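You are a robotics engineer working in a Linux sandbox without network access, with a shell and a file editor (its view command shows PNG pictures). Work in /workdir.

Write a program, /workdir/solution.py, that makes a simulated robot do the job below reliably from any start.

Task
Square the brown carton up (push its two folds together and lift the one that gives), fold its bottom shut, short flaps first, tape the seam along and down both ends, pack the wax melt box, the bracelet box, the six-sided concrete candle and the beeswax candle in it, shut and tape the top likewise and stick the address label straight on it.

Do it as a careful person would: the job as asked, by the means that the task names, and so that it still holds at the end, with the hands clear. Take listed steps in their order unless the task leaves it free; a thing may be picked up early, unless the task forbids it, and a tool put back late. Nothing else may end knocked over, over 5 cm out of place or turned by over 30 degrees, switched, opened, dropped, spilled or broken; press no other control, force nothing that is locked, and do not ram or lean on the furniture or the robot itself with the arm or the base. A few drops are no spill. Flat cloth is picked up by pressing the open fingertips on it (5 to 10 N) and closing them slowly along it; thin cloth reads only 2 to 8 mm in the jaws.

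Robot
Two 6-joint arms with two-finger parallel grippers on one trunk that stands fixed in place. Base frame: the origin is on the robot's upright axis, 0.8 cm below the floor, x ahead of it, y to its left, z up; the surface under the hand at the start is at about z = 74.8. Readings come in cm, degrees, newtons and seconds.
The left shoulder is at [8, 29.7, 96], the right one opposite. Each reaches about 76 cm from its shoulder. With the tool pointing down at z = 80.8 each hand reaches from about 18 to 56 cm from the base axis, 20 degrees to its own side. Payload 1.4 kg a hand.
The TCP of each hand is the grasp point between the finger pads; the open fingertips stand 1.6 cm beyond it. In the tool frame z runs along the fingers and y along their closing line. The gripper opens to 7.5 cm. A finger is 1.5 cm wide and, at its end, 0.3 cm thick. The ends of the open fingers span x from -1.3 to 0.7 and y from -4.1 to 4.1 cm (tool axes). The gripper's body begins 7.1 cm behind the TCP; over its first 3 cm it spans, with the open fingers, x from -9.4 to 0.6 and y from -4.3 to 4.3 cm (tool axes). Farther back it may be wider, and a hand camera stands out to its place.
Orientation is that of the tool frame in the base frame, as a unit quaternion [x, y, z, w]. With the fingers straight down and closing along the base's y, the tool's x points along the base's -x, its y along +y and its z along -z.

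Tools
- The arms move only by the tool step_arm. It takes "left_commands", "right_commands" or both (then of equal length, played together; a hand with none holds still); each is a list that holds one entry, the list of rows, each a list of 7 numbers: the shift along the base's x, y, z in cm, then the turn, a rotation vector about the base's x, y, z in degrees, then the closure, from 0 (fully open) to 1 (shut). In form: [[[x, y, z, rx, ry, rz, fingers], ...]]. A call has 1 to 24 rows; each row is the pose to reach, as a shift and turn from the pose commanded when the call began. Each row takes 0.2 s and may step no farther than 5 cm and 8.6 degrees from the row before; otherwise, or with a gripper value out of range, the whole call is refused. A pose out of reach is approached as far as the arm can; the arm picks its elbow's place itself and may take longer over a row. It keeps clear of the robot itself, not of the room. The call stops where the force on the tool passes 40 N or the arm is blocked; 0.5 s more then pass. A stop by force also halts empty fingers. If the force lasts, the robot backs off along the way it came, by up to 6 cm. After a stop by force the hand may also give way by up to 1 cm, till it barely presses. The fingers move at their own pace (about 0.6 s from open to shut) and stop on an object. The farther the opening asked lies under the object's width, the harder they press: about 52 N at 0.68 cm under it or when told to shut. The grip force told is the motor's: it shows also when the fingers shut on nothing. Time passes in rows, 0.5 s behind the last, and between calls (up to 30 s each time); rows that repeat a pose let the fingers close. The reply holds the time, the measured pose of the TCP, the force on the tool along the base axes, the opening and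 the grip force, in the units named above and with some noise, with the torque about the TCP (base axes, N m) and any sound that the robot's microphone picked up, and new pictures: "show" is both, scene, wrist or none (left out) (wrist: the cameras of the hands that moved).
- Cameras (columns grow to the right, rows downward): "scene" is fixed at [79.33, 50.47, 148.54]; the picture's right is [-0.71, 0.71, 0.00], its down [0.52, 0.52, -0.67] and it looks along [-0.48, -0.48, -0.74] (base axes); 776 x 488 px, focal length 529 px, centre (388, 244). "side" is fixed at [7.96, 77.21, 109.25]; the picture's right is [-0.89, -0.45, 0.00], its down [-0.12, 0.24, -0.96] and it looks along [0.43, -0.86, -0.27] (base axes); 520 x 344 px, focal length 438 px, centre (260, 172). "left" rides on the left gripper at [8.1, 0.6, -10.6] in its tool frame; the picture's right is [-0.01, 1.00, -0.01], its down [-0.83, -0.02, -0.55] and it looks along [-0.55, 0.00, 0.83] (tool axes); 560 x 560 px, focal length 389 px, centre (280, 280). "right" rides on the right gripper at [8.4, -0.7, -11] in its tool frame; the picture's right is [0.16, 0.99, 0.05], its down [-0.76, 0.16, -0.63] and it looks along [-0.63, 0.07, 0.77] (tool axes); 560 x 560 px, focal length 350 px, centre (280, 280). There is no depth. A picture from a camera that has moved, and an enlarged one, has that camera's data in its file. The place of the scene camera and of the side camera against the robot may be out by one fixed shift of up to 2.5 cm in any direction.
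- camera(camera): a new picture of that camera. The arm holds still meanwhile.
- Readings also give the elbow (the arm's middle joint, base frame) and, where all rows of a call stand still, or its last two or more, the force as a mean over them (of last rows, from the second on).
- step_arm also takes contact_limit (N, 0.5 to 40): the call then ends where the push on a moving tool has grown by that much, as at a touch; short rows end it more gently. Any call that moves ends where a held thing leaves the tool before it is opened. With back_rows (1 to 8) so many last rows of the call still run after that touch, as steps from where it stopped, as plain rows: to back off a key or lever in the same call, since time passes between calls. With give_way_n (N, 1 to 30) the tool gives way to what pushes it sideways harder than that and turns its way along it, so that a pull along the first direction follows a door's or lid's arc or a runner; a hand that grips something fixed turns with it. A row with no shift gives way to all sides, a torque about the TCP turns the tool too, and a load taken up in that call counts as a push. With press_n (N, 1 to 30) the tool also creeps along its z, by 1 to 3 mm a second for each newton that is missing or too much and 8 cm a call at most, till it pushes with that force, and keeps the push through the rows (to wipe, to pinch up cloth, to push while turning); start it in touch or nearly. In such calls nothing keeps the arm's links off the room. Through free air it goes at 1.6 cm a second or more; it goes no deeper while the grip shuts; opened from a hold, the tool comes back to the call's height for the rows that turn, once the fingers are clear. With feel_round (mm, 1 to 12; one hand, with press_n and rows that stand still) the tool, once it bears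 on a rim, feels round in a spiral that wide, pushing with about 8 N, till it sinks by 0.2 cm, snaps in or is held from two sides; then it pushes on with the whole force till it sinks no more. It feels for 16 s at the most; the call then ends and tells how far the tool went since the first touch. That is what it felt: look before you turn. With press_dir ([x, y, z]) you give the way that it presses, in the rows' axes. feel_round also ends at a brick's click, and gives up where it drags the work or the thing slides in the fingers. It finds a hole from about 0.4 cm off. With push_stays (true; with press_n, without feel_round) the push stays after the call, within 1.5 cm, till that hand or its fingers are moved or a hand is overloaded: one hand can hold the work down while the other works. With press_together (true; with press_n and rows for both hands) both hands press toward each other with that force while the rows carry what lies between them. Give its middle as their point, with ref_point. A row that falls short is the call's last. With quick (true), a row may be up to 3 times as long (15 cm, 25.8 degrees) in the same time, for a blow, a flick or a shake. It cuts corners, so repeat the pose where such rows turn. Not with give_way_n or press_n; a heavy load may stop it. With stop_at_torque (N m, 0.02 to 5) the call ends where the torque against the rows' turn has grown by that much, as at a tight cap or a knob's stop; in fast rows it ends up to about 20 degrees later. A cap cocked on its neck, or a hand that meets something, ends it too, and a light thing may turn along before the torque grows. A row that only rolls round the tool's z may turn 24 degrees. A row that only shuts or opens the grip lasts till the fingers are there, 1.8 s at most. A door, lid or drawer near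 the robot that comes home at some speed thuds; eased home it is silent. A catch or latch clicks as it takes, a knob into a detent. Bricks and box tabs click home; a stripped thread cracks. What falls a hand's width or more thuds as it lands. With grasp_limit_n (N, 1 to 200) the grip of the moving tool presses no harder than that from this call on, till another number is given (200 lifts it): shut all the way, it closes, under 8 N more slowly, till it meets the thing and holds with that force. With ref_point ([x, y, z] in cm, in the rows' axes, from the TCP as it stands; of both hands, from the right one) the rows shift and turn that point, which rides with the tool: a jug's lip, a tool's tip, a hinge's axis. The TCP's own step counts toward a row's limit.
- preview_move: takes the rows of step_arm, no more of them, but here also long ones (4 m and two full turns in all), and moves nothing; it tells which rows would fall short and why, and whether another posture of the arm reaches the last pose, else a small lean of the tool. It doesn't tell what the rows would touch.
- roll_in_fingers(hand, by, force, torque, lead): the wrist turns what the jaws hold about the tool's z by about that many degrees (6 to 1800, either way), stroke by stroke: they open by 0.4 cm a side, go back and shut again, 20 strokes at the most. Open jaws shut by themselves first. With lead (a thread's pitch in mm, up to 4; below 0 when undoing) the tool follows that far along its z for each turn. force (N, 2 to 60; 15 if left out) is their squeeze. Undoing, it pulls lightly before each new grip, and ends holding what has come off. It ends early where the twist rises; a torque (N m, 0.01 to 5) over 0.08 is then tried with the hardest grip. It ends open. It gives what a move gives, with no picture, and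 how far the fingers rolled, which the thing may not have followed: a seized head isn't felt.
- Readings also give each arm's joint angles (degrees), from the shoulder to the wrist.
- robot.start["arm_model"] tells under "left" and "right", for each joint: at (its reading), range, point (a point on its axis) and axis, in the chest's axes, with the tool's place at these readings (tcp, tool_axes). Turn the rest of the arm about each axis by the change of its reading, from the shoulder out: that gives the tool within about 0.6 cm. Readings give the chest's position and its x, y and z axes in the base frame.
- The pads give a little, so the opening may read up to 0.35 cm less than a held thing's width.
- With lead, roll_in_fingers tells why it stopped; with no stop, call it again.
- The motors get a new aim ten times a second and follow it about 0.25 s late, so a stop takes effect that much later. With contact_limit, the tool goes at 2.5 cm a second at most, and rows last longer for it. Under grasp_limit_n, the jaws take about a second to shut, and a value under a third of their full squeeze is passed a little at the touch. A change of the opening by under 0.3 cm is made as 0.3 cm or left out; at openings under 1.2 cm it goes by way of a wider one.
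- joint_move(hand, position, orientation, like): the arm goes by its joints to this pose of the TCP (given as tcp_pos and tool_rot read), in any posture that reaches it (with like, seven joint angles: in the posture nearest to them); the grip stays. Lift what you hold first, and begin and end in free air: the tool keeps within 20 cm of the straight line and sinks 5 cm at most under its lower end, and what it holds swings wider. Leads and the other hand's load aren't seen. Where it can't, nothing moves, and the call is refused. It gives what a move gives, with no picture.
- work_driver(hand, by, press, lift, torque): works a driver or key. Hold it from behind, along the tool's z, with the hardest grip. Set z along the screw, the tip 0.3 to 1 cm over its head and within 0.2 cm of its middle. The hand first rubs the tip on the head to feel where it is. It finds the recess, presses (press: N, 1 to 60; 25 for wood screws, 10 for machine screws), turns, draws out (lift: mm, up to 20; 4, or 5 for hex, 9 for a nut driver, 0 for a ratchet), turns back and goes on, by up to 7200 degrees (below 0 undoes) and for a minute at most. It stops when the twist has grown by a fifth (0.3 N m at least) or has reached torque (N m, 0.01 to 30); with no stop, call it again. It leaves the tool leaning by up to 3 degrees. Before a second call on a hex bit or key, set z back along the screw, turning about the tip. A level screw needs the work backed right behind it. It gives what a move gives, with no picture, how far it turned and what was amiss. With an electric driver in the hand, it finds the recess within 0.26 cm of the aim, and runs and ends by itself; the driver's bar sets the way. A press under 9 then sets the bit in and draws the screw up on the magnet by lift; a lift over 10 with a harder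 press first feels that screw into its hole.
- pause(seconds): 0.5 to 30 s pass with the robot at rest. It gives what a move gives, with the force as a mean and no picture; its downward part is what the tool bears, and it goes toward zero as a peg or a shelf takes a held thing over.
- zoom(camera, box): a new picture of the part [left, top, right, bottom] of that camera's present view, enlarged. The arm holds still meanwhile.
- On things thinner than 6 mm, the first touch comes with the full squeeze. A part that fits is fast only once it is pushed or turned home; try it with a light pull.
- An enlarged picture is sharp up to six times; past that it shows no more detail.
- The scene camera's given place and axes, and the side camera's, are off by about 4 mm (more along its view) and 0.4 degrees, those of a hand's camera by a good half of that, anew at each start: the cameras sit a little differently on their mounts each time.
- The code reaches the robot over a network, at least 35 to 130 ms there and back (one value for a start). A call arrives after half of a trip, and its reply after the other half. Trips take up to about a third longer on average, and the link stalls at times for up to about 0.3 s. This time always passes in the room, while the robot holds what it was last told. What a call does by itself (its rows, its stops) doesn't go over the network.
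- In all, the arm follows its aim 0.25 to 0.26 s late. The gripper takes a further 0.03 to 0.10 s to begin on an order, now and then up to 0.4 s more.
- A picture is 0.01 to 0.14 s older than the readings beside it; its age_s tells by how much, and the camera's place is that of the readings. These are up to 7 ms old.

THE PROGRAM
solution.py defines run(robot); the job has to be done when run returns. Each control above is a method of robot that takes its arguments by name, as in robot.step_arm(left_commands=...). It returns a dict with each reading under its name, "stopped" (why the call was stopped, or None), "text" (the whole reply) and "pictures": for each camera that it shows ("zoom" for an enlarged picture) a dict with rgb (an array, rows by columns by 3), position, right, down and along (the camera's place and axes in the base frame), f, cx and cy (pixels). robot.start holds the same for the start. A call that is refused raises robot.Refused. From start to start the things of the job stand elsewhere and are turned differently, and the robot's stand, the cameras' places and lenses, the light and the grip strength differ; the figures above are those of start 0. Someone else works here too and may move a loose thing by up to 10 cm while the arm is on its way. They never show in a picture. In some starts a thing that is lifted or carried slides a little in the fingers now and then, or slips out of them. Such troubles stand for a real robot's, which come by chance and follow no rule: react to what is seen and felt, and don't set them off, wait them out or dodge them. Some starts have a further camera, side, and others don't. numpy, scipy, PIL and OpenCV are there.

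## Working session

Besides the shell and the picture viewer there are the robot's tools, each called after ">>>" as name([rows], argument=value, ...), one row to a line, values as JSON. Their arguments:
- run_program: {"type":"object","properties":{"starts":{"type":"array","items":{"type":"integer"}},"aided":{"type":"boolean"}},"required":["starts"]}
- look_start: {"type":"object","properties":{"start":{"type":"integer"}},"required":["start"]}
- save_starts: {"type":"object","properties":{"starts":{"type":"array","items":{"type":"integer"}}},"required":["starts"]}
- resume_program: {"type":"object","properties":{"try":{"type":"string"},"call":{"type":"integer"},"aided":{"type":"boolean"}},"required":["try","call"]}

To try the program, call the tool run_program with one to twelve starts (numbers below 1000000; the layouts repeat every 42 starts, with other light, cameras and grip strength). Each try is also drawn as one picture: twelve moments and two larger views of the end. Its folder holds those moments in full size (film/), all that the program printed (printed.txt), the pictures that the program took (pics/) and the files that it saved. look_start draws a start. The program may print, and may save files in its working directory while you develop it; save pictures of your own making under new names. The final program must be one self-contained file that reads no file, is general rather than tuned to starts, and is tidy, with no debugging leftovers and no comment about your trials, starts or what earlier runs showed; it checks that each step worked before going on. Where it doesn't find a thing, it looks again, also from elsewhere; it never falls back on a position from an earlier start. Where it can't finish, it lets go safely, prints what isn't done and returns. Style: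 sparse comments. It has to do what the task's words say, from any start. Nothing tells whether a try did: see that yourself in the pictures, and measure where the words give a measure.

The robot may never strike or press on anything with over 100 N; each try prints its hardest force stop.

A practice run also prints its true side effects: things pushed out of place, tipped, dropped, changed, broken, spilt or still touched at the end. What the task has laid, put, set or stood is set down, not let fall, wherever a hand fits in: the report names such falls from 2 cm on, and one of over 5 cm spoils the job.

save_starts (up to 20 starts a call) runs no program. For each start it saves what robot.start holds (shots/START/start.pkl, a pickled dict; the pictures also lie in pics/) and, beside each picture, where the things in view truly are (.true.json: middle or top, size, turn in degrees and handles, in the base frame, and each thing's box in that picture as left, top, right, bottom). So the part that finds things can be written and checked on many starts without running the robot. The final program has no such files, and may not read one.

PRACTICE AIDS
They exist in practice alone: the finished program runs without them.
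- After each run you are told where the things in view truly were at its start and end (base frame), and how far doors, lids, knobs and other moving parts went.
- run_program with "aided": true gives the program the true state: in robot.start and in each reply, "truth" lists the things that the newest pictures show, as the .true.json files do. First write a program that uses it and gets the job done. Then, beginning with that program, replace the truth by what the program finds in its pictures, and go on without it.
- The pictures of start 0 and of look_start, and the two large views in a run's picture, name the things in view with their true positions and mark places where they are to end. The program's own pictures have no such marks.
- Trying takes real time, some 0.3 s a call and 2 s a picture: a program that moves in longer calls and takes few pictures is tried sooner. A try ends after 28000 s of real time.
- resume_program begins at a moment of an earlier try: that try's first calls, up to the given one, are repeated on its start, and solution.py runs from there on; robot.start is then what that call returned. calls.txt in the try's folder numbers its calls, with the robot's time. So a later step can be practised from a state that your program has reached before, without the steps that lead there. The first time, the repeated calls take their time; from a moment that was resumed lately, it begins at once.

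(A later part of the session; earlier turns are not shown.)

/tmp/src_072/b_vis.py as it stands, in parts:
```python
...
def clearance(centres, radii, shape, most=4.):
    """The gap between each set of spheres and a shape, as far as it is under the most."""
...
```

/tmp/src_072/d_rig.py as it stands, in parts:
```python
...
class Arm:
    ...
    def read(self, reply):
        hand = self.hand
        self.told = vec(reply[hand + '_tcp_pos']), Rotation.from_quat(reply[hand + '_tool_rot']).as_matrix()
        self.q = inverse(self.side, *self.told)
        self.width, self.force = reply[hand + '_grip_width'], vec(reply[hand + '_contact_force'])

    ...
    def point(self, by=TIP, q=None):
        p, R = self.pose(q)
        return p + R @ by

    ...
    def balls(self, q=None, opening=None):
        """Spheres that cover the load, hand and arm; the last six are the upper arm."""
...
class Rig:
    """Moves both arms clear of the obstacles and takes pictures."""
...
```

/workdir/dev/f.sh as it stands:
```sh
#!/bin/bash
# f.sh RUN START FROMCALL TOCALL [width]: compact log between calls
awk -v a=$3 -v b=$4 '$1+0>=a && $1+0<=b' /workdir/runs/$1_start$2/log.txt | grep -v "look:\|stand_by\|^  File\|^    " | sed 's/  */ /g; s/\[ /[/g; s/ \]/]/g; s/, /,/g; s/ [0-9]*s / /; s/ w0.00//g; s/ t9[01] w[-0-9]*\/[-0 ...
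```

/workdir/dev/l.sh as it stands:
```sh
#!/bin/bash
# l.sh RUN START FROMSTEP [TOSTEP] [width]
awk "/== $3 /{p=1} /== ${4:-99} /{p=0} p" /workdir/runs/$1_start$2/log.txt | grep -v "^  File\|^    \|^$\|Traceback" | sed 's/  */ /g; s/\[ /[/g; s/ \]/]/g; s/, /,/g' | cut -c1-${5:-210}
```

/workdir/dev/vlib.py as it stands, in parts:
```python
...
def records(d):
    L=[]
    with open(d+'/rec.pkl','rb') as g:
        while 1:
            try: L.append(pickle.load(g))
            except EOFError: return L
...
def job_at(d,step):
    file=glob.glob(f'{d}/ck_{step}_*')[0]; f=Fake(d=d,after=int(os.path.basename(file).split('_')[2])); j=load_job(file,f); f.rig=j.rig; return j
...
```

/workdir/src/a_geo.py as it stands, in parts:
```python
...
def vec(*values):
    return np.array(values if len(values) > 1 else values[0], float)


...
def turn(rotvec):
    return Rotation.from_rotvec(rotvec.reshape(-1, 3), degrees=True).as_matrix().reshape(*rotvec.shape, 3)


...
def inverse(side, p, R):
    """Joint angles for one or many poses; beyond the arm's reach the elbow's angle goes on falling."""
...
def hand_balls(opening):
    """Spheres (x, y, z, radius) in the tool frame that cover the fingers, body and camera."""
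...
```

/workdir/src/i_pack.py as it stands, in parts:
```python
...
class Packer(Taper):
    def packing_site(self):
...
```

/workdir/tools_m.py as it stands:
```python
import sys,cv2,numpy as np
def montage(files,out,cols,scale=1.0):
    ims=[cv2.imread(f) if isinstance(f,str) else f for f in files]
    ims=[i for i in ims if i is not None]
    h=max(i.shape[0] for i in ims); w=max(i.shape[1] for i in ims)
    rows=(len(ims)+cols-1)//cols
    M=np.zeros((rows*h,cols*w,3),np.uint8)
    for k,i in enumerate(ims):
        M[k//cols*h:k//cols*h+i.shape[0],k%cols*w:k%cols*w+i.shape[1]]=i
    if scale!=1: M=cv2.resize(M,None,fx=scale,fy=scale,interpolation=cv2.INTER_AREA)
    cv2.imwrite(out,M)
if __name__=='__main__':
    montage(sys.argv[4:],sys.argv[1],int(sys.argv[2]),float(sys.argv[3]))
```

```bash
cd /workdir && dev/f.sh 073 2 255 280 200; dev/f.sh 073 0 286 292 150 | grep "see\|wax"; cat > /tmp/a.py <<'EOF'
exec(open('/workdir/dev/vlib.py').read())
d='/workdir/runs/073_start0'
j=job_at(d,9); a=j.left
for n,tool,k,x in records(d):
    T={t['name']:t for t in x.get('truth',[])}
    if 272<=n<=278 and 'wax melt box' in T: print(n,tool,T['wax melt box']['centre'],x.get('time_s'))
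    if 327<=n<=331 and 'left_tcp_pos' in x:
        if n==330:
            p0,R0=a.told
            for r in k['left_commands'][0]:
                q=inverse(1,p0+r[:3],turn(vec(r[3:6]))@R0); c,rad=a.balls(q,7); g=[clearance(c[i:i+1],rad[i],j.carton.shape) for i in range(len(c))]; print('  ',a.point(q=q).round(1),q.round(),min(g),np.argmin(g),len(g))
        a.read(x); print(n,a.point().round(1),a.q.round(),x['left_contact_force'],x['left_torque'])
EOF
python3 /tmp/a.py
```

```text
255 watch 0.49 [48.7 -3.5 73.9 33.4 89.4 90. 90. 90. 90. 0.] ERR[0.1 0.2 -0.3] 0 C[44.4,2.7,87.0] y-147 B95,94,91,90 T-,-0,0,-
255 strip 0.740832137733142 [0.13 -0.17 0.] 0.19302132153260487
256 == 7 turn_over
256 side 0.00190507305101606 -8.0 14.0 204.0 [11. 15. 16. 16. 12. 12. 14. 13. 12. 11. 11. 11. 10.]
256 side 0.019850038290849102 -32.0 14.0 300.0 [9. 9. 9. 9. 23. 26. 14. 23. 29. 29. 29. 29. 24.]
257 turn_over:1772 L[40.3 4.9 83.1] F[1 -1 5] m11 C[44.4,2.7,87.0] y-147 B95,94,91,90 T1,-0,0,- 
259 turn_over:1772 R[52.8 -14.6 83.2] F[2 0 2] m7 C[44.4,2.7,87.0] y-147 B95,94,91,90 T-,-0,0,5 
260 turn_over:1774 L[42.5 1.6 82.7] F[-7 7 2] m14 R[50.8 -11.6 82.] F[-5 -2 2] m7 C[44.6,2.7,87.1] y-146 t89 w-/90 B95,94,91,90 T-,-0,0,5 
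261 turn_over:1774 L[43.7 7.3 82.5] F[-5 6 4] m12 R[45. -8.1 81.9] F[5 -8 -6] m23 C[46.4,7.4,87.0] y-174 B94,94,91,90 T-,-0,0,3 
262 turn_over:1774 L[43.3 7.3 92.3] F[0 5 -5] m12 R[45.6 -8.2 92.7] F[0 -5 -5] m26 C[44.8,7.5,88.4] y-1 t94 w-/90 B94,94,91,90 T-,-0,0,3 
263 turn_over:1774 L[46.7 7.8 88.3] F[-9 5 1] m11 R[49. -7.5 88.5] F[-4 -9 3] m14 C[47.3,8.0,84.5] y-1 t93 w-/90 B94,93,90,90 T-,-0,0,3 
264 turn_over:1774 L[47.9 8.2 82.9] F[-7 4 3] m11 R[50.2 -7.3 83.1] F[-4 -8 4] m26 C[46.4,8.0,79.7] y0 B94,93,90,90 T-,-0,0,3 
265 turn_over:1774 L[47.5 11.7 83.7] F[-6 -2 2] m10 R[51.3 -10.9 83.6] F[-2 2 -5] m24 C[46.7,8.0,79.6] y0 B-,93,90,90 T1,-0,0,3 
270 watch 0.59 [46.8 0.5 73.9 -0.6 90.7 0.4 1.5 2.1 0.5 90.] ERR[0.1 0.1 -0.1] -1 C[46.7,8.0,79.6] y0 B94,-,90,90 T1,-0,0,3
271 == 8 open_top
271 site [46. 7. 73.85 65.] flaw 3.6 cost 2.3 [43. -0. 40. 26. 4. 32. -1.] [37. 13. 53. 30. 17.]
273 carry:1561 R[44.8 -6.7 94.7] F[-1 1 2] w4.97 m33 C[46.7,8.0,79.6] y0 B94,-,-,90 T1,-0,0,3 
274 carry:1562 R[47.7 -7.2 88.8] F[-1 0 3] w4.97 m54 C[46.7,8.0,79.6] y0 B94,-,-,90 T1,-0,0,3 
275 take:1067 R[47.8 -7.2 88.7] F[6 4 3] w0.30 m54 C[46.7,8.1,79.7] y0 B93,-,-,90 T1,-0,0,3 
277 carry:1565 R[53.5 4.6 88.9] F[-6 -3 0] w0.30 m31 C[39.6,10.1,79.6] y64 t89 w90/90 B93,-,-,90 T1,-0,0,2 
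278 carry:1567 R[53.5 4.6 88.9] F[-4 -2 -1] w0.30 m32 C[39.6,10.1,79.6] y64 t89 w90/90 B93,-,-,90 T1,-0,0,3 
279 release:1078 R[53.6 4.6 88.9] F[-1 0 -1] w4.00 m32 C[39.6,10.1,79.6] y64 B93,-,-,90 T1,-0,0,3 
280 carry:1569 R[52.6 2.5 94.7] F[-1 -1 -3] w4.00 m30 C[39.6,10.1,79.6] y64 B93,-,-,90 T1,-0,0,3 
289 see wax melt box 0.78 [25.93 28.6 74.61 223.31 0. 0. 0.95] ERR[0.1 0. -0.2] 0 k1.00
289 pack wax melt box [5.72 0. 0.7 0.] flaw 0.3 pick 1.4 [31. 31. 31. 27.] [0.92 1. 0.91 1.79] 0.0 1.7948554843176834 10.0 6.0
291 see wax melt box 0.74 [25.64 28.43 74.61 222.88 0. 0. 0.95] ERR[-0.2 -0.2 -0.2] -0 k1.00
291 see wax melt box 0.8 [25.76 28.5 74.61 223.08 0. 0. 0.95] ERR[-0. -0.1 -0.2] 0 k1.00
272 camera [27.2, 27.2, 76.1] None
273 step_arm [27.2, 27.2, 76.1] 598.5
274 camera [27.2, 27.2, 76.1] None
275 step_arm [27.2, 27.2, 76.1] 600.8
276 step_arm [27.2, 27.2, 76.1] 602.0
277 step_arm [27.2, 27.2, 76.1] 602.8
278 step_arm [25.8, 28.6, 76.1] 607.9
328 [38.7 36.  89.6] [-11.  23.  92.  74.  76. -85.] [0.3, 1.4, -1.4] [-0.05, 0.03, -0.03]
   [38.8 35.  87.7] [ -7.  24.  94.  69.  81. -76.] 2.56967605908173 12 73
   [38.9 34.  85.9] [ -3.  26.  96.  65.  85. -67.] 0.8419911112403842 34 73
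   [38.9 32.7 84.2] [  1.  27.  98.  60.  90. -57.] -0.10317132185301237 38 73
   [38.8 31.4 82.5] [  5.  29. 101.  55.  94. -48.] -1.087132480278656 29 73
   [38.8 31.4 82.5] [  5.  29. 101.  55.  94. -48.] -1.087132480278656 29 73
330 [37.9 31.2 84.7] [  2.  27.  98.  63.  86. -57.] [-0.2, -0.2, -1.9] [-0.01, -0.13, -0.01]
331 [34.5 34.1 93.8] [ -3.  15.  93.  80.  86. -64.] [0.0, 0.1, -2.5] [-0.02, -0.06, 0.04]
```

```bash
cd /workdir && cat > /tmp/a.py <<'EOF'
exec(open('/workdir/dev/vlib.py').read())
for d in sorted(glob.glob('/workdir/runs/073*')):
    out=[]
    for n,tool,k,x in records(d):
        for key in x:
            if 'out of reach' in key and 'other arm' not in x[key]: out.append((n,key[:5],x[key][-75:],x[key.split()[0]+'_joint angles']))
    print(d[-8:],*out,sep='\n   ')
    try: j=job_at(d,8)
    except IndexError: continue
    print('   gun',j.gun.x[[0,1,3]].round(),'feeder',j.feeder.x[[0,1]].round(),'goods',[tuple(g.x[:2].round().astype(int).tolist()) for g in j.goods],'table',j.table.round())
    j.packing_site(); j.things=[j.carton,j.feeder]; j.packing_site()
d='/workdir/runs/073_start2'
j=job_at(d,7); a=j.right; p0,R0=a.order[:2]
for n,tool,k,x in records(d):
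    if n in (258,259):
        for r in k['right_commands'][0]:
            q=inverse(-1,p0+r[:3],turn(vec(r[3:6]))@R0); c,rad=a.balls(q,0); g=[clearance(c[i:i+1],rad[i],j.carton.shape) for i in range(len(c))]
            if min(g)<4: print('  ',n,a.point(q=q).round(1),q.round(),min(g).round(1),np.argmin(g),len(g),r[6])
        p0,R0=p0+r[:3],turn(vec(r[3:6]))@R0
EOF
python3 /tmp/a.py
```

```text
3_start0
   (275, 'left ', "ow 5: the arm would meet the robot's body; short by 1.1 cm and 0.0 degrees)", [30.6, 9.4, 0.0, 141.5, 40.1, 96.7, -95.5])
   (276, 'left ', "ow 2: the arm would meet the robot's body; short by 0.4 cm and 0.0 degrees)", [30.5, 12.5, 0.0, 142.2, 36.4, 96.9, -95.6])
   gun [ 26. -46. 256.] feeder [ 43. -49.] goods [(27, 27), (52, 38), (39, 31), (33, 37)] table [15. -5. 75. -5.]
243 site [40.   12.   74.61 70.  ] flaw 0.3 cost 1.4 [46. 12. 44. 22. 12. 37.  7.] [37.  9. 46. 37. 27.]
243 site [40.   12.   74.61 70.  ] flaw 0.3 cost 1.4 [46. 12. 44. 22. 12. 37.  7.] [37.  9. 46. 37. 27.]
3_start1
   gun [ 28. -36.  44.] feeder [ 40. -45.] goods [(48, 46), (60, 25), (31, 35), (36, 47)] table [19. -2. 73. -5.]
256 site [42.   10.   73.22 70.  ] flaw 0.0 cost 1.2 [48. 17. 48. 16. 15. 41.  9.] [38. 11. 53. 35. 25.]
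256 site [42.   10.   73.22 70.  ] flaw 0.0 cost 1.2 [48. 17. 48. 16. 15. 41.  9.] [38. 11. 53. 35. 25.]
_start10
   gun [ 30. -39.  44.] feeder [ 44. -47.] goods [(48, 46), (58, 37), (26, 27), (38, 40)] table [18. -2. 73. -7.]
292 site [44.   8.  73.2 65. ] flaw 0.0 cost 0.9 [50. 11. 47. 25. 13. 34.  9.] [38. 10. 50. 36. 26.]
292 site [44.   8.  73.2 65. ] flaw 0.0 cost 0.9 [50. 11. 47. 25. 13. 34.  9.] [38. 10. 50. 36. 26.]
_start11
   gun [ 54. -44. 270.] feeder [ 34. -46.] goods [(50, 42), (34, 42), (42, 50), (63, 22)] table [22. -1. 75. -6.]
294 site [41.  11.  74.8 70. ] flaw 0.1 cost 1.3 [48. 16. 47. 21. 14. 38.  9.] [41. 10. 53. 36. 24.]
294 site [41.  11.  74.8 70. ] flaw 0.1 cost 1.3 [48. 16. 47. 21. 14. 38.  9.] [41. 10. 53. 36. 24.]
3_start2
   gun [ 66. -34. 301.] feeder [ 51. -46.] goods [(51, 46), (61, 31), (40, 26), (40, 36)] table [33. -2. 74. -3.]
271 site [46.    7.   73.85 65.  ] flaw 3.6 cost 2.3 [43. -0. 40. 26.  4. 32. -1.] [37. 13. 53. 30. 17.]
271 site [46.    7.   73.85 65.  ] flaw 3.6 cost 2.3 [43. -0. 40. 26.  4. 32. -1.] [37. 13. 53. 30. 17.]
3_start5
   gun [ 37. -36. 285.] feeder [ 56. -42.] goods [(57, 47), (38, 36), (35, 50), (28, 30)] table [19. -1. 75.  2.]
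268 site [41.   12.   74.73 70.  ] flaw 0.2 cost 1.3 [48. 11. 44. 22. 12. 37.  7.] [40. 10. 48. 37. 26.]
268 site [41.   12.   74.73 70.  ] flaw 0.2 cost 1.3 [48. 11. 44. 22. 12. 37.  7.] [40. 10. 48. 37. 26.]
3_start6
   gun [ 43. -36. 287.] feeder [ 63. -34.] goods [(59, 49), (45, 55), (50, 40), (36, 42)] table [32.  4. 74.  5.]
253 site [44.   11.   74.25 70.  ] flaw 1.4 cost 2.3 [45.  6. 41. 23.  7. 36.  3.] [39. 15. 55. 25. 11.]
253 site [44.   11.   74.25 70.  ] flaw 1.4 cost 2.3 [45.  6. 41. 23.  7. 36.  3.] [39. 15. 55. 25. 11.]
3_start8
   (243, 'left ', 'joint 4 at its end (1 is at the shoulder); short by 0.7 cm and 2.0 degrees)', [55.2, 62.3, 0.0, 33.0, 89.8, 143.5, 73.8])
   258 [ 50.3 -15.1  95.1] [  1.  47.  56.  74.  29. -39.] 3.9 18 73 1.0
   258 [ 51.5 -15.4  93.1] [ -0.  52.  52.  75.  27. -49.] 3.6 18 73 1.0
   258 [ 52.9 -14.4  83.4] [ -1.  69.  50.  72.  14. -69.] 3.4 18 73 1.0
   259 [ 52.9 -14.4  83.4] [ -1.  69.  50.  72.  14. -69.] 3.4 18 73 1.0
```

```bash
cd /workdir && cat > /tmp/a.py <<'EOF'
exec(open('/workdir/dev/vlib.py').read())
rows=[]
for d in sorted(glob.glob('/workdir/runs/0[67]*/rec.pkl')):
    for n,tool,k,r in records(d[:-8]):
        for h,s in (('left',1),('right',-1)):
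            if h+'_tcp_pos' not in r or r[h+'_tcp_pos'][0]>34 or r[h+'_tcp_pos'][2]>93: continue
            p=vec(r[h+'_tcp_pos']); R=Rotation.from_quat(r[h+'_tool_rot']).as_matrix()
            B=hand_balls(r[h+'_grip_width']); c=p+B[:,:3]@R.T
            g=[clearance(c[i:i+1],B[i,3],Rig.BODY,15) for i in range(len(c))]; i=np.argmin(g)
            msg=[str(r[k])[-60:] for k in r if 'out of reach' in k and h in k]
            rows.append((g[i],d[14:26],n,h,i,c[i].round(1),(p+R@vec(8.5,0,-11.5)).round(1),(p+R@vec(-4.4,0,-7)).round(1),msg))
rows.sort(key=lambda r:r[0]); seen=set()
for r in rows:
    if (r[1],r[3],r[2]//20) in seen and not r[-1]: continue
    seen.add((r[1],r[3],r[2]//20))
    if len(seen)<12 or r[-1]: print('%.1f'%r[0],*r[1:])
for s in (2,8,1,5):
    last=None; o=[]
    for n,tool,k,x in records(f'/workdir/runs/073_start{s}'):
        T={t['name']:t for t in x.get('truth',[])}
        if 'brown carton back top flap' in T and n<290:
            v=round(T['brown carton back top flap']['now'])
            if v!=last: o.append((prev if last is not None else 0,n,v))
            last=v; prev=n
    print(s,o)
EOF
python3 /tmp/a.py; dev/f.sh 073 8 188 228 190
```

```text
-0.5 073_start1/r 120 right 37 [14.7 10.8 92.1] [21.8 -6.  92.8] [18.9  7.1 95.1] []
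1.1 073_start0/r 387 right 58 [ 16.4 -10.2  93.1] [ 16.4 -10.2  93.1] [ 29.7 -13.3  92.6] []
1.1 073_start10/ 365 left 58 [17.3 28.7 88.6] [17.3 28.7 88.6] [30.1 25.7 84.8] []
1.5 068_start12/ 105 right 37 [16.   6.8 93.4] [25.7 -8.7 94.1] [20.6  3.8 96.6] []
1.5 069_start12/ 105 right 37 [15.9  7.6 93.5] [25.3 -8.  94.2] [20.5  4.5 96.7] []
1.5 073_start0/r 273 left 34 [17.7 20.  90.3] [32.1 29.7 95.6] [23.9 20.4 90. ] []
1.5 073_start0/r 275 left 34 [17.8 20.3 87.2] [32.2 30.  92.5] [24.  20.7 86.9] ["ould meet the robot's body; short by 1.1 cm and 0.0 degrees)"]
1.5 073_start0/r 276 left 34 [17.9 20.3 85.8] [32.4 30.  91.2] [24.1 20.7 85.5] ["ould meet the robot's body; short by 0.4 cm and 0.0 degrees)"]
1.5 073_start10/ 156 right 37 [17.7  7.9 92. ] [26.  -8.4 92.2] [22.2  4.5 94.8] []
2.1 068_start9/r 377 right 58 [ 18.8 -10.6  91.9] [ 18.8 -10.6  91.9] [ 32.4 -12.2  92.2] []
2.1 069_start7/r 438 right 58 [ 18.5 -10.4  90.6] [ 18.5 -10.4  90.6] [ 31.1 -15.7  90.3] []
2.1 073_start1/r 192 right 52 [ 19.6 -46.9  90.4] [ 14.4 -51.1  78.5] [ 23.7 -42.6  83.7] []
2.1 073_start1/r 234 right 52 [ 19.1 -47.4  90.1] [ 14.2 -51.3  78. ] [ 23.3 -42.8  83.6] []
2 [(0, 4, 0), (146, 163, 1), (171, 187, 7), (187, 188, 8), (188, 189, -1), (193, 194, 16), (194, 195, 5), (195, 196, 6), (203, 208, 5), (260, 261, 3), (275, 276, 2), (277, 278, 3)]
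8 [(0, 6, 0), (167, 168, 1), (202, 214, 5), (215, 216, 0), (220, 221, 8), (221, 222, 1), (227, 234, 0), (234, 235, -2), (238, 239, 14), (239, 250, 8), (256, 260, 14)]
1 [(0, 2, 0), (161, 173, 7), (174, 175, -1), (179, 180, 6), (180, 181, 1), (181, 182, 2), (182, 183, 1), (200, 201, 2), (208, 244, 1), (245, 246, -1)]
5 [(0, 2, 0), (143, 160, 1), (173, 185, 7), (186, 187, 0), (191, 192, 8), (192, 193, 3), (193, 194, 4), (213, 214, 2), (221, 256, 1), (257, 258, 0)]
188 == 5 fold_long_flaps
188 site [46. -5. 75.76 27.] flaw 0.2 cost 0.3 [30. 11. 35.] [49. 43. 9. 28. 29. 28. 16. 16. 16. 16. 12. 8. 13.]
190 carry:1561 R[46. -4.9 97.8] F[9 3 1] w5.04 m-3 C[33.2,1.5,87.7] y-98 B97,98,-2,-2 T-,-0,-,1 
191 carry:1562 R[47.1 -1.6 97.4] F[11 5 4] w5.04 m16 C[33.2,1.5,87.7] y-98 B97,98,-2,-2 T-,-0,-,1 
192 take:1067 R[47.5 -1.5 97.7] F[-11 -6 -5] w0.29 m16 C[33.3,1.4,87.9] y-98 B97,98,-1,-2 T1,-,-,1 
193 carry:1565 R[50.3 -11.4 97.5] F[6 2 4] w0.29 m14 C[42.9,3.4,88.4] y-150 t93 w87/93 B96,96,-1,-2 T1,-,-,1 
194 carry:1567 R[50.3 -11.4 97.5] F[0 0 2] w0.29 m49 C[42.9,3.4,88.4] y-150 t93 w87/93 B96,96,-1,-2 T1,-,-,1 
195 release:1078 R[50.3 -11.4 97.5] F[-2 0 0] w3.98 m49 C[42.9,3.5,87.7] y-150 B95,96,-1,-2 T1,-,-,1 
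196 carry:1569 R[48.4 -12.6 103.3] F[-1 0 -3] w3.98 m36 C[42.9,3.5,87.7] y-150 B95,96,-1,-2 T-,-0,-,1 
201 watch 0.43 [45.2 -4.8 75.8 28.4 87.4 -1.8 96.9 -2.7 95.6 0.] ERR[-1.1 -1.4 0.9] -2 C[42.9,3.5,87.7] y-150 B95,96,-1,-2 T-,-0,1,-
201 watch 0.44 [45.1 -4.8 75.8 28.3 87.5 -1.6 96.9 -2.7 95.6 0.] ERR[-1.2 -1.4 0.9] -2 C[42.9,3.5,87.7] y-150 B95,96,-1,-2 T-,-0,1,-
201 watch 0.44 [45.1 -4.8 75.8 28.3 87.5 -1.7 96.9 -2.6 95.6 0.] ERR[-1.1 -1.4 0.9] -2 C[42.9,3.5,87.7] y-150 B95,96,-1,-2 T-,-0,1,-
203 crease_left_flap:1581 R[39.7 1.4 104.] F[-1 0 3] w4.99 m22 C[42.9,3.5,87.7] y-150 B95,96,-1,-2 T-,-0,1,- 
204 crease_left_flap:1582 R[42.1 2.4 97.8] F[-3 -2 2] w4.99 m47 C[42.9,3.5,87.7] y-150 B95,96,-1,-2 T-,-0,1,- 
205 crease_left_flap:1583 R[42.2 2.6 97.7] F[0 2 2] w0.26 m47 C[43.0,3.6,87.8] y-150 B95,96,-2,-1 T-,-0,1,- 
207 crease_left_flap:1584 R[43.3 1.2 97.3] F[0 1 0] w0.26 m44 C[43.0,3.7,87.8] y-149 B89,94,28,-1 T-,-0,1,- 
208 crease_left_flap:1585 R[43.3 1. 97.3] F[-2 -1 -3] w3.98 m60 C[43.1,3.6,87.7] y-149 B89,94,20,-1 T-,-0,1,- 
209 crease_left_flap:1586 R[41.5 -2.2 102.4] F[1 2 -3] w3.98 m50 C[43.1,3.6,87.7] y-149 B89,94,20,-1 T-,-0,1,- 
210 plough_right_flap:1593 L[37.1 2.9 92.1] F[0 0 4] w6.79 m9 C[43.1,3.6,87.7] y-149 B89,94,20,-1 T-,-0,1,- 
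211 plough_right_flap:1594 L[38.2 0.5 92.1] F[-5 4 0] w6.79 m14 C[43.1,3.6,87.7] y-149 B89,94,20,-1 T-,-0,1,- 
212 plough_right_flap:1595 R[46. -16.8 99.5] F[-5 0 0] m10 C[43.1,3.6,87.7] y-149 B89,94,20,-1 T-,-0,1,- 
213 plough_right_flap:1596 R[44.6 -11.6 98.8] F[6 -6 2] m25 C[43.1,4.1,87.7] y-150 t89 w90/90 B89,94,20,14 T-,-0,3,- 
214 plough_right_flap:1597 R[42.4 -9.6 94.1] F[-4 2 10] m42 C[43.4,3.7,87.7] y-149 B91,94,20,90 T-,-0,-1,5 
215 plough_right_flap:1598 L[37. 3.7 93.8] F[5 -4 -1] w6.79 m8 C[43.4,3.7,87.7] y-149 B91,94,20,90 T-,-0,-1,5 
216 plough_right_flap:1599 R[43.4 -9.7 93.7] F[-2 -2 24] m8 C[43.4,4.5,87.7] y-149 B92,93,20,90 T-,-0,2,-0 
219 watch 0.35 [46.3 -3.7 75.8 30.5 89.6 19.8 34.8 97.4 107.7 0.] ERR[-0.9 -1.7 0.9] -1 C[43.4,4.6,87.7] y-149 B92,93,20,90 T-,-0,-,-0
219 watch 0.34 [46.2 -3.8 75.8 30.4 87.8 20. 92. 93.7 109.2 0.] ERR[-0.9 -1.6 0.9] -1 C[43.4,4.6,87.7] y-149 B92,93,20,90 T-,-0,-,-0
219 watch 0.34 [46.2 -3.8 75.8 30.5 88.2 19.7 91.7 93.1 84.2 0.] ERR[-0.9 -1.6 0.9] -1 C[43.4,4.6,87.7] y-149 B92,93,20,90 T-,-0,-,-0
220 fold_left_flap:1632 L[39.3 5.1 100.3] F[1 -2 3] m23 C[43.4,4.6,87.7] y-149 B92,93,20,90 T-,-0,-,-0 
222 fold_left_flap:1633 L[46.3 -6.5 93.7] F[-1 1 18] m25 gap2.1 C[43.5,4.4,87.6] y-149 B94,97,87,91 T-,-0,-,1 
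223 fold_left_flap:1635 R[44.7 -13.8 103.8] F[0 0 -1] m4 C[43.5,4.4,87.7] y-149 B94,97,87,91 T-,-,9,1 
224 fold_left_flap:1636 L[46. -6.6 93.7] F[2 -2 18] m24 C[43.5,4.4,87.6] y-149 B94,97,90,91 T-,-,9,1 
227 watch 0.32 [45.8 -3.7 75.8 29.2 89. 89.8 31.8 89.1 88. 0.] ERR[-1.4 -1.3 1.] -2 C[43.5,4.4,87.6] y-149 B93,97,90,91 T-,-,9,1
227 watch 0.32 [45.6 -3.6 75.8 29.3 89.1 89.3 92.5 89.1 95.1 0.] ERR[-1.5 -1.3 1.] -2 C[43.5,4.4,87.6] y-149 B93,97,90,91 T-,-,9,1
227 watch 0.32 [45.6 -3.6 75.8 29.1 89.1 89.6 88.6 89.7 42.3 0.] ERR[-1.5 -1.3 1.] -2 C[43.5,4.4,87.6] y-149 B93,97,90,91 T-,-,9,1
227 !!TROUBLE the carton is not standing as it should
228 withdraw:1997 L[47.5 -1.1 103.1] F[0 -1 -4] m25 C[44.0,6.1,87.7] y-150 B89,94,53,54 T1,-,1,- 
```

```bash
cd /workdir && for s in 5 6; do dev/l.sh 073 $s 11 12 200 | grep "site\|watch\|trap" | head -7 | sed 's/ t90.* T/ T/'; done; for s in 1 10 11; do dev/l.sh 073 $s 11 12 200 | grep "trap" | sed -n '4p;6p' | sed 's/ t90.* T/ T/'; done; for s in 8 2 0 1 5 6 10 11; do dev/l.sh 073 $s 0 1 230 | grep "calibrated\|rev" | tail -2; done
```

```text
406 788s site [50. -2. 74.73 33.] flaw 0.1 cost 0.4 [31. 9. 45.] [61. 41. 23. 25. 30. 29. 14. 15. 15. 15. 13. 10. 27.]
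419 810s watch 0.59 [49.2 -1.2 74.7 35.2 91.7 0.3 54.7 -1.4 51.7 90.] ERR[-0.3 0.2 0.3] 0 C[44.9,4.8,80.1] y35 T54,51,1,-1
422 821s trap_short_flaps:1606 L[53.8 3.9 95.5] F[-8 9 -2] w0.00 m12 C[44.9,4.8,80.1] y35 T54,51,1,-1 
423 825s trap_short_flaps:1607 L[52.3 3.4 85.4] F[2 2 8] w0.00 m12 C[44.9,4.8,80.1] y35 T94,89,1,-1 
424 829s trap_short_flaps:1608 R[54.5 -2.7 97.1] F[-12 0 -1] w0.00 m16 C[44.9,4.8,80.1] y35 T94,89,1,-1 
425 833s trap_short_flaps:1609 R[51.9 0.3 94.3] F[6 -3 7] w0.00 m17 gap2.0 C[44.9,4.8,80.1] y35 T94,89,1,24 
429 836s trap_short_flaps:1610 !!STOP row 1 (row 1: the arm would meet the other arm; short by 1.4 cm and 0.0 degrees) L[52.5 3.1 86.8] F[1 2 -2] w0.00 m14 gap1.2 C[44.9,4.8,80.1] y35 t90 w-/92 B-,90,
395 804s site [50. -2. 74.25 33.] flaw 0.1 cost 0.4 [31. 9. 45.] [60. 41. 22. 25. 33. 32. 14. 15. 15. 15. 13. 10. 27.]
408 827s watch 0.59 [49.3 -1.3 74.3 35.4 90.5 0.8 56.9 -1. 53.5 90.] ERR[0.2 0.2 -0.3] -1 C[44.6,4.7,80.2] y36 T58,52,1,-0
411 838s trap_short_flaps:1606 L[53.9 3.8 95.1] F[-8 9 -2] w0.00 m11 C[44.6,4.7,80.2] y36 T58,52,1,-0 
412 843s trap_short_flaps:1607 L[52.5 3.3 84.9] F[0 7 6] w0.00 m11 C[44.8,4.5,80.2] y34 T97,93,1,-0 
413 847s trap_short_flaps:1608 R[54.9 -2.7 96.9] F[-12 1 -1] w0.00 m11 C[44.8,4.5,80.2] y34 T97,93,1,-0 
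414 850s trap_short_flaps:1609 R[52.2 0.4 93.9] F[10 1 7] w0.00 m16 gap2.2 C[44.8,4.5,80.2] y34 T97,93,1,28 
418 854s trap_short_flaps:1610 !!STOP row 1 (row 1: the arm would meet the other arm; short by 1.4 cm and 0.0 degrees) L[52.5 3.3 85.9] F[7 -6 1] w0.00 m14 gap1.8 C[44.8,4.5,80.2] y34 t90 w-/91 B90,-,
407 826s trap_short_flaps:1609 R[51.6 0.2 92.7] F[9 -1 6] w0.00 m18 gap2.3 C[43.4,4.3,79.0] y34 T94,90,0,28 
409 834s trap_short_flaps:1611 R[48.8 4.6 85.3] F[-8 0 7] w0.00 m25 gap2.5 C[42.6,5.3,79.0] y35 T89,89,0,81 
437 861s trap_short_flaps:1609 R[51. 0.3 92.3] F[8 -2 4] w0.00 m16 gap2.0 C[43.3,5.3,78.7] y35 T94,90,0,26 
439 869s trap_short_flaps:1611 R[48.1 5. 85.3] F[-7 0 7] w0.00 m23 gap2.5 C[42.4,6.7,78.7] y35 T88,89,0,76 
453 870s trap_short_flaps:1609 R[50.8 -0.3 93.9] F[8 -4 5] w0.00 m15 gap1.7 C[44.6,4.5,80.4] y36 T93,88,0,30 
455 877s trap_short_flaps:1611 R[48.4 3.6 86.2] F[-9 -4 4] w0.00 m22 gap2.7 C[44.5,4.6,80.4] y37 T89,89,0,84 
41 65s rev 0.3054680853687105 0.5529542347636245 [0.65 0.63 0.59 0.52 0.62 0.64 0.62 0.55 0.5 0.45 0.51 0.55 0.37]
41 65s calibrated [47.2 10.11 75.76 -91.84 2.1] 13 10.095146256113953 [0.8 1.7 1.4 1.2 1.9 1.4 1.1 1.3 0.7 1.7 1.8 1.4 3.3]
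41 61s rev 0.2754118648553913 0.5042178680517433 [0.53 0.57 0.44 0.54 0.59 0.46 0.61 0.57 0.48 0.42 0.4 0.45 0.64]
41 61s calibrated [47.49 6.84 73.85 -91.69 2.1] 13 2.790067221390063 [0.7 1. 1.1 1.2 0.8 1.2 0.9 1. 1.6 1.3 2.4 2.7 0.3]
41 63s rev 0.33475619652669897 0.5606229639191099 [0.53 0.54 0.43 0.43 0.51 0.51 0.66 0.6 0.59 0.63 0.62 0.68 0.66]
41 63s calibrated [42.64 2.05 74.61 -105.42 2.1] 13 3.2612927930093556 [1.1 1.4 1.1 0.8 0.6 1.1 1. 1.9 1.5 1.1 0.8 1.6 0.5]
40 62s rev 0.296807375800061 0.5582859922726524 [0.53 0.52 0.53 0.43 0.51 0.21 0.62 0.56 0.64 0.54 0.58 0.66 0.64]
40 62s calibrated [39.6 12.14 73.22 -92.03 2.1] 13 2.904111470970742 [1.4 1.1 1.8 0.6 1.2 0.9 1.2 1.4 1.3 0.8 1. 1.7 0.6]
40 58s rev 0.2542750383567879 0.5091148280398421 [0.43 0.39 0.47 0.29 0.43 0.48 0.64 0.62 0.51 0.55 0.53 0.61 0.54]
40 58s calibrated [36.82 10.77 74.73 -69.92 2.1] 13 4.072998781607703 [0.8 0.6 0.7 0.8 1.1 1.2 0.9 1. 1.3 1.4 0.9 1.1 0.4]
40 62s rev 0.3429679244865928 0.5693534318268549 [0.59 0.65 0.67 0.64 0.69 0.56 0.61 0.56 0.45 0.54 0.47 0.47 0.65]
40 62s calibrated [53.27 17.81 74.25 -99.9 2.1] 13 3.333628831715309 [0.8 1.2 1.1 2.6 1.5 1.1 1.1 3.3 2.4 0.9 0.8 1.3 0.9]
41 62s rev 0.25358507991072576 0.4950250007723098 [0.51 0.58 0.47 0.45 0.43 0.6 0.4 0.45 0.41 0.48 0.44 0.43 0.59]
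41 62s calibrated [34.09 3.36 73.2 -69.94 2.1] 13 4.30299925694888 [1.3 0.7 0.6 1.6 1.1 0.7 1.3 1.3 1.3 1.3 1.8 1.3 1.3]
40 60s rev 0.32549400194860556 0.5945647089496731 [0.63 0.55 0.61 0.6 0.56 0.49 0.67 0.66 0.56 0.57 0.55 0.65 0.6]
40 60s calibrated [42.43 5.14 74.8 -79.8 2.1] 13 4.063503688885705 [0.5 0.6 0.5 1.1 1.3 1.2 1. 0.9 0.8 0.6 1.5 1.8 0.8]
```

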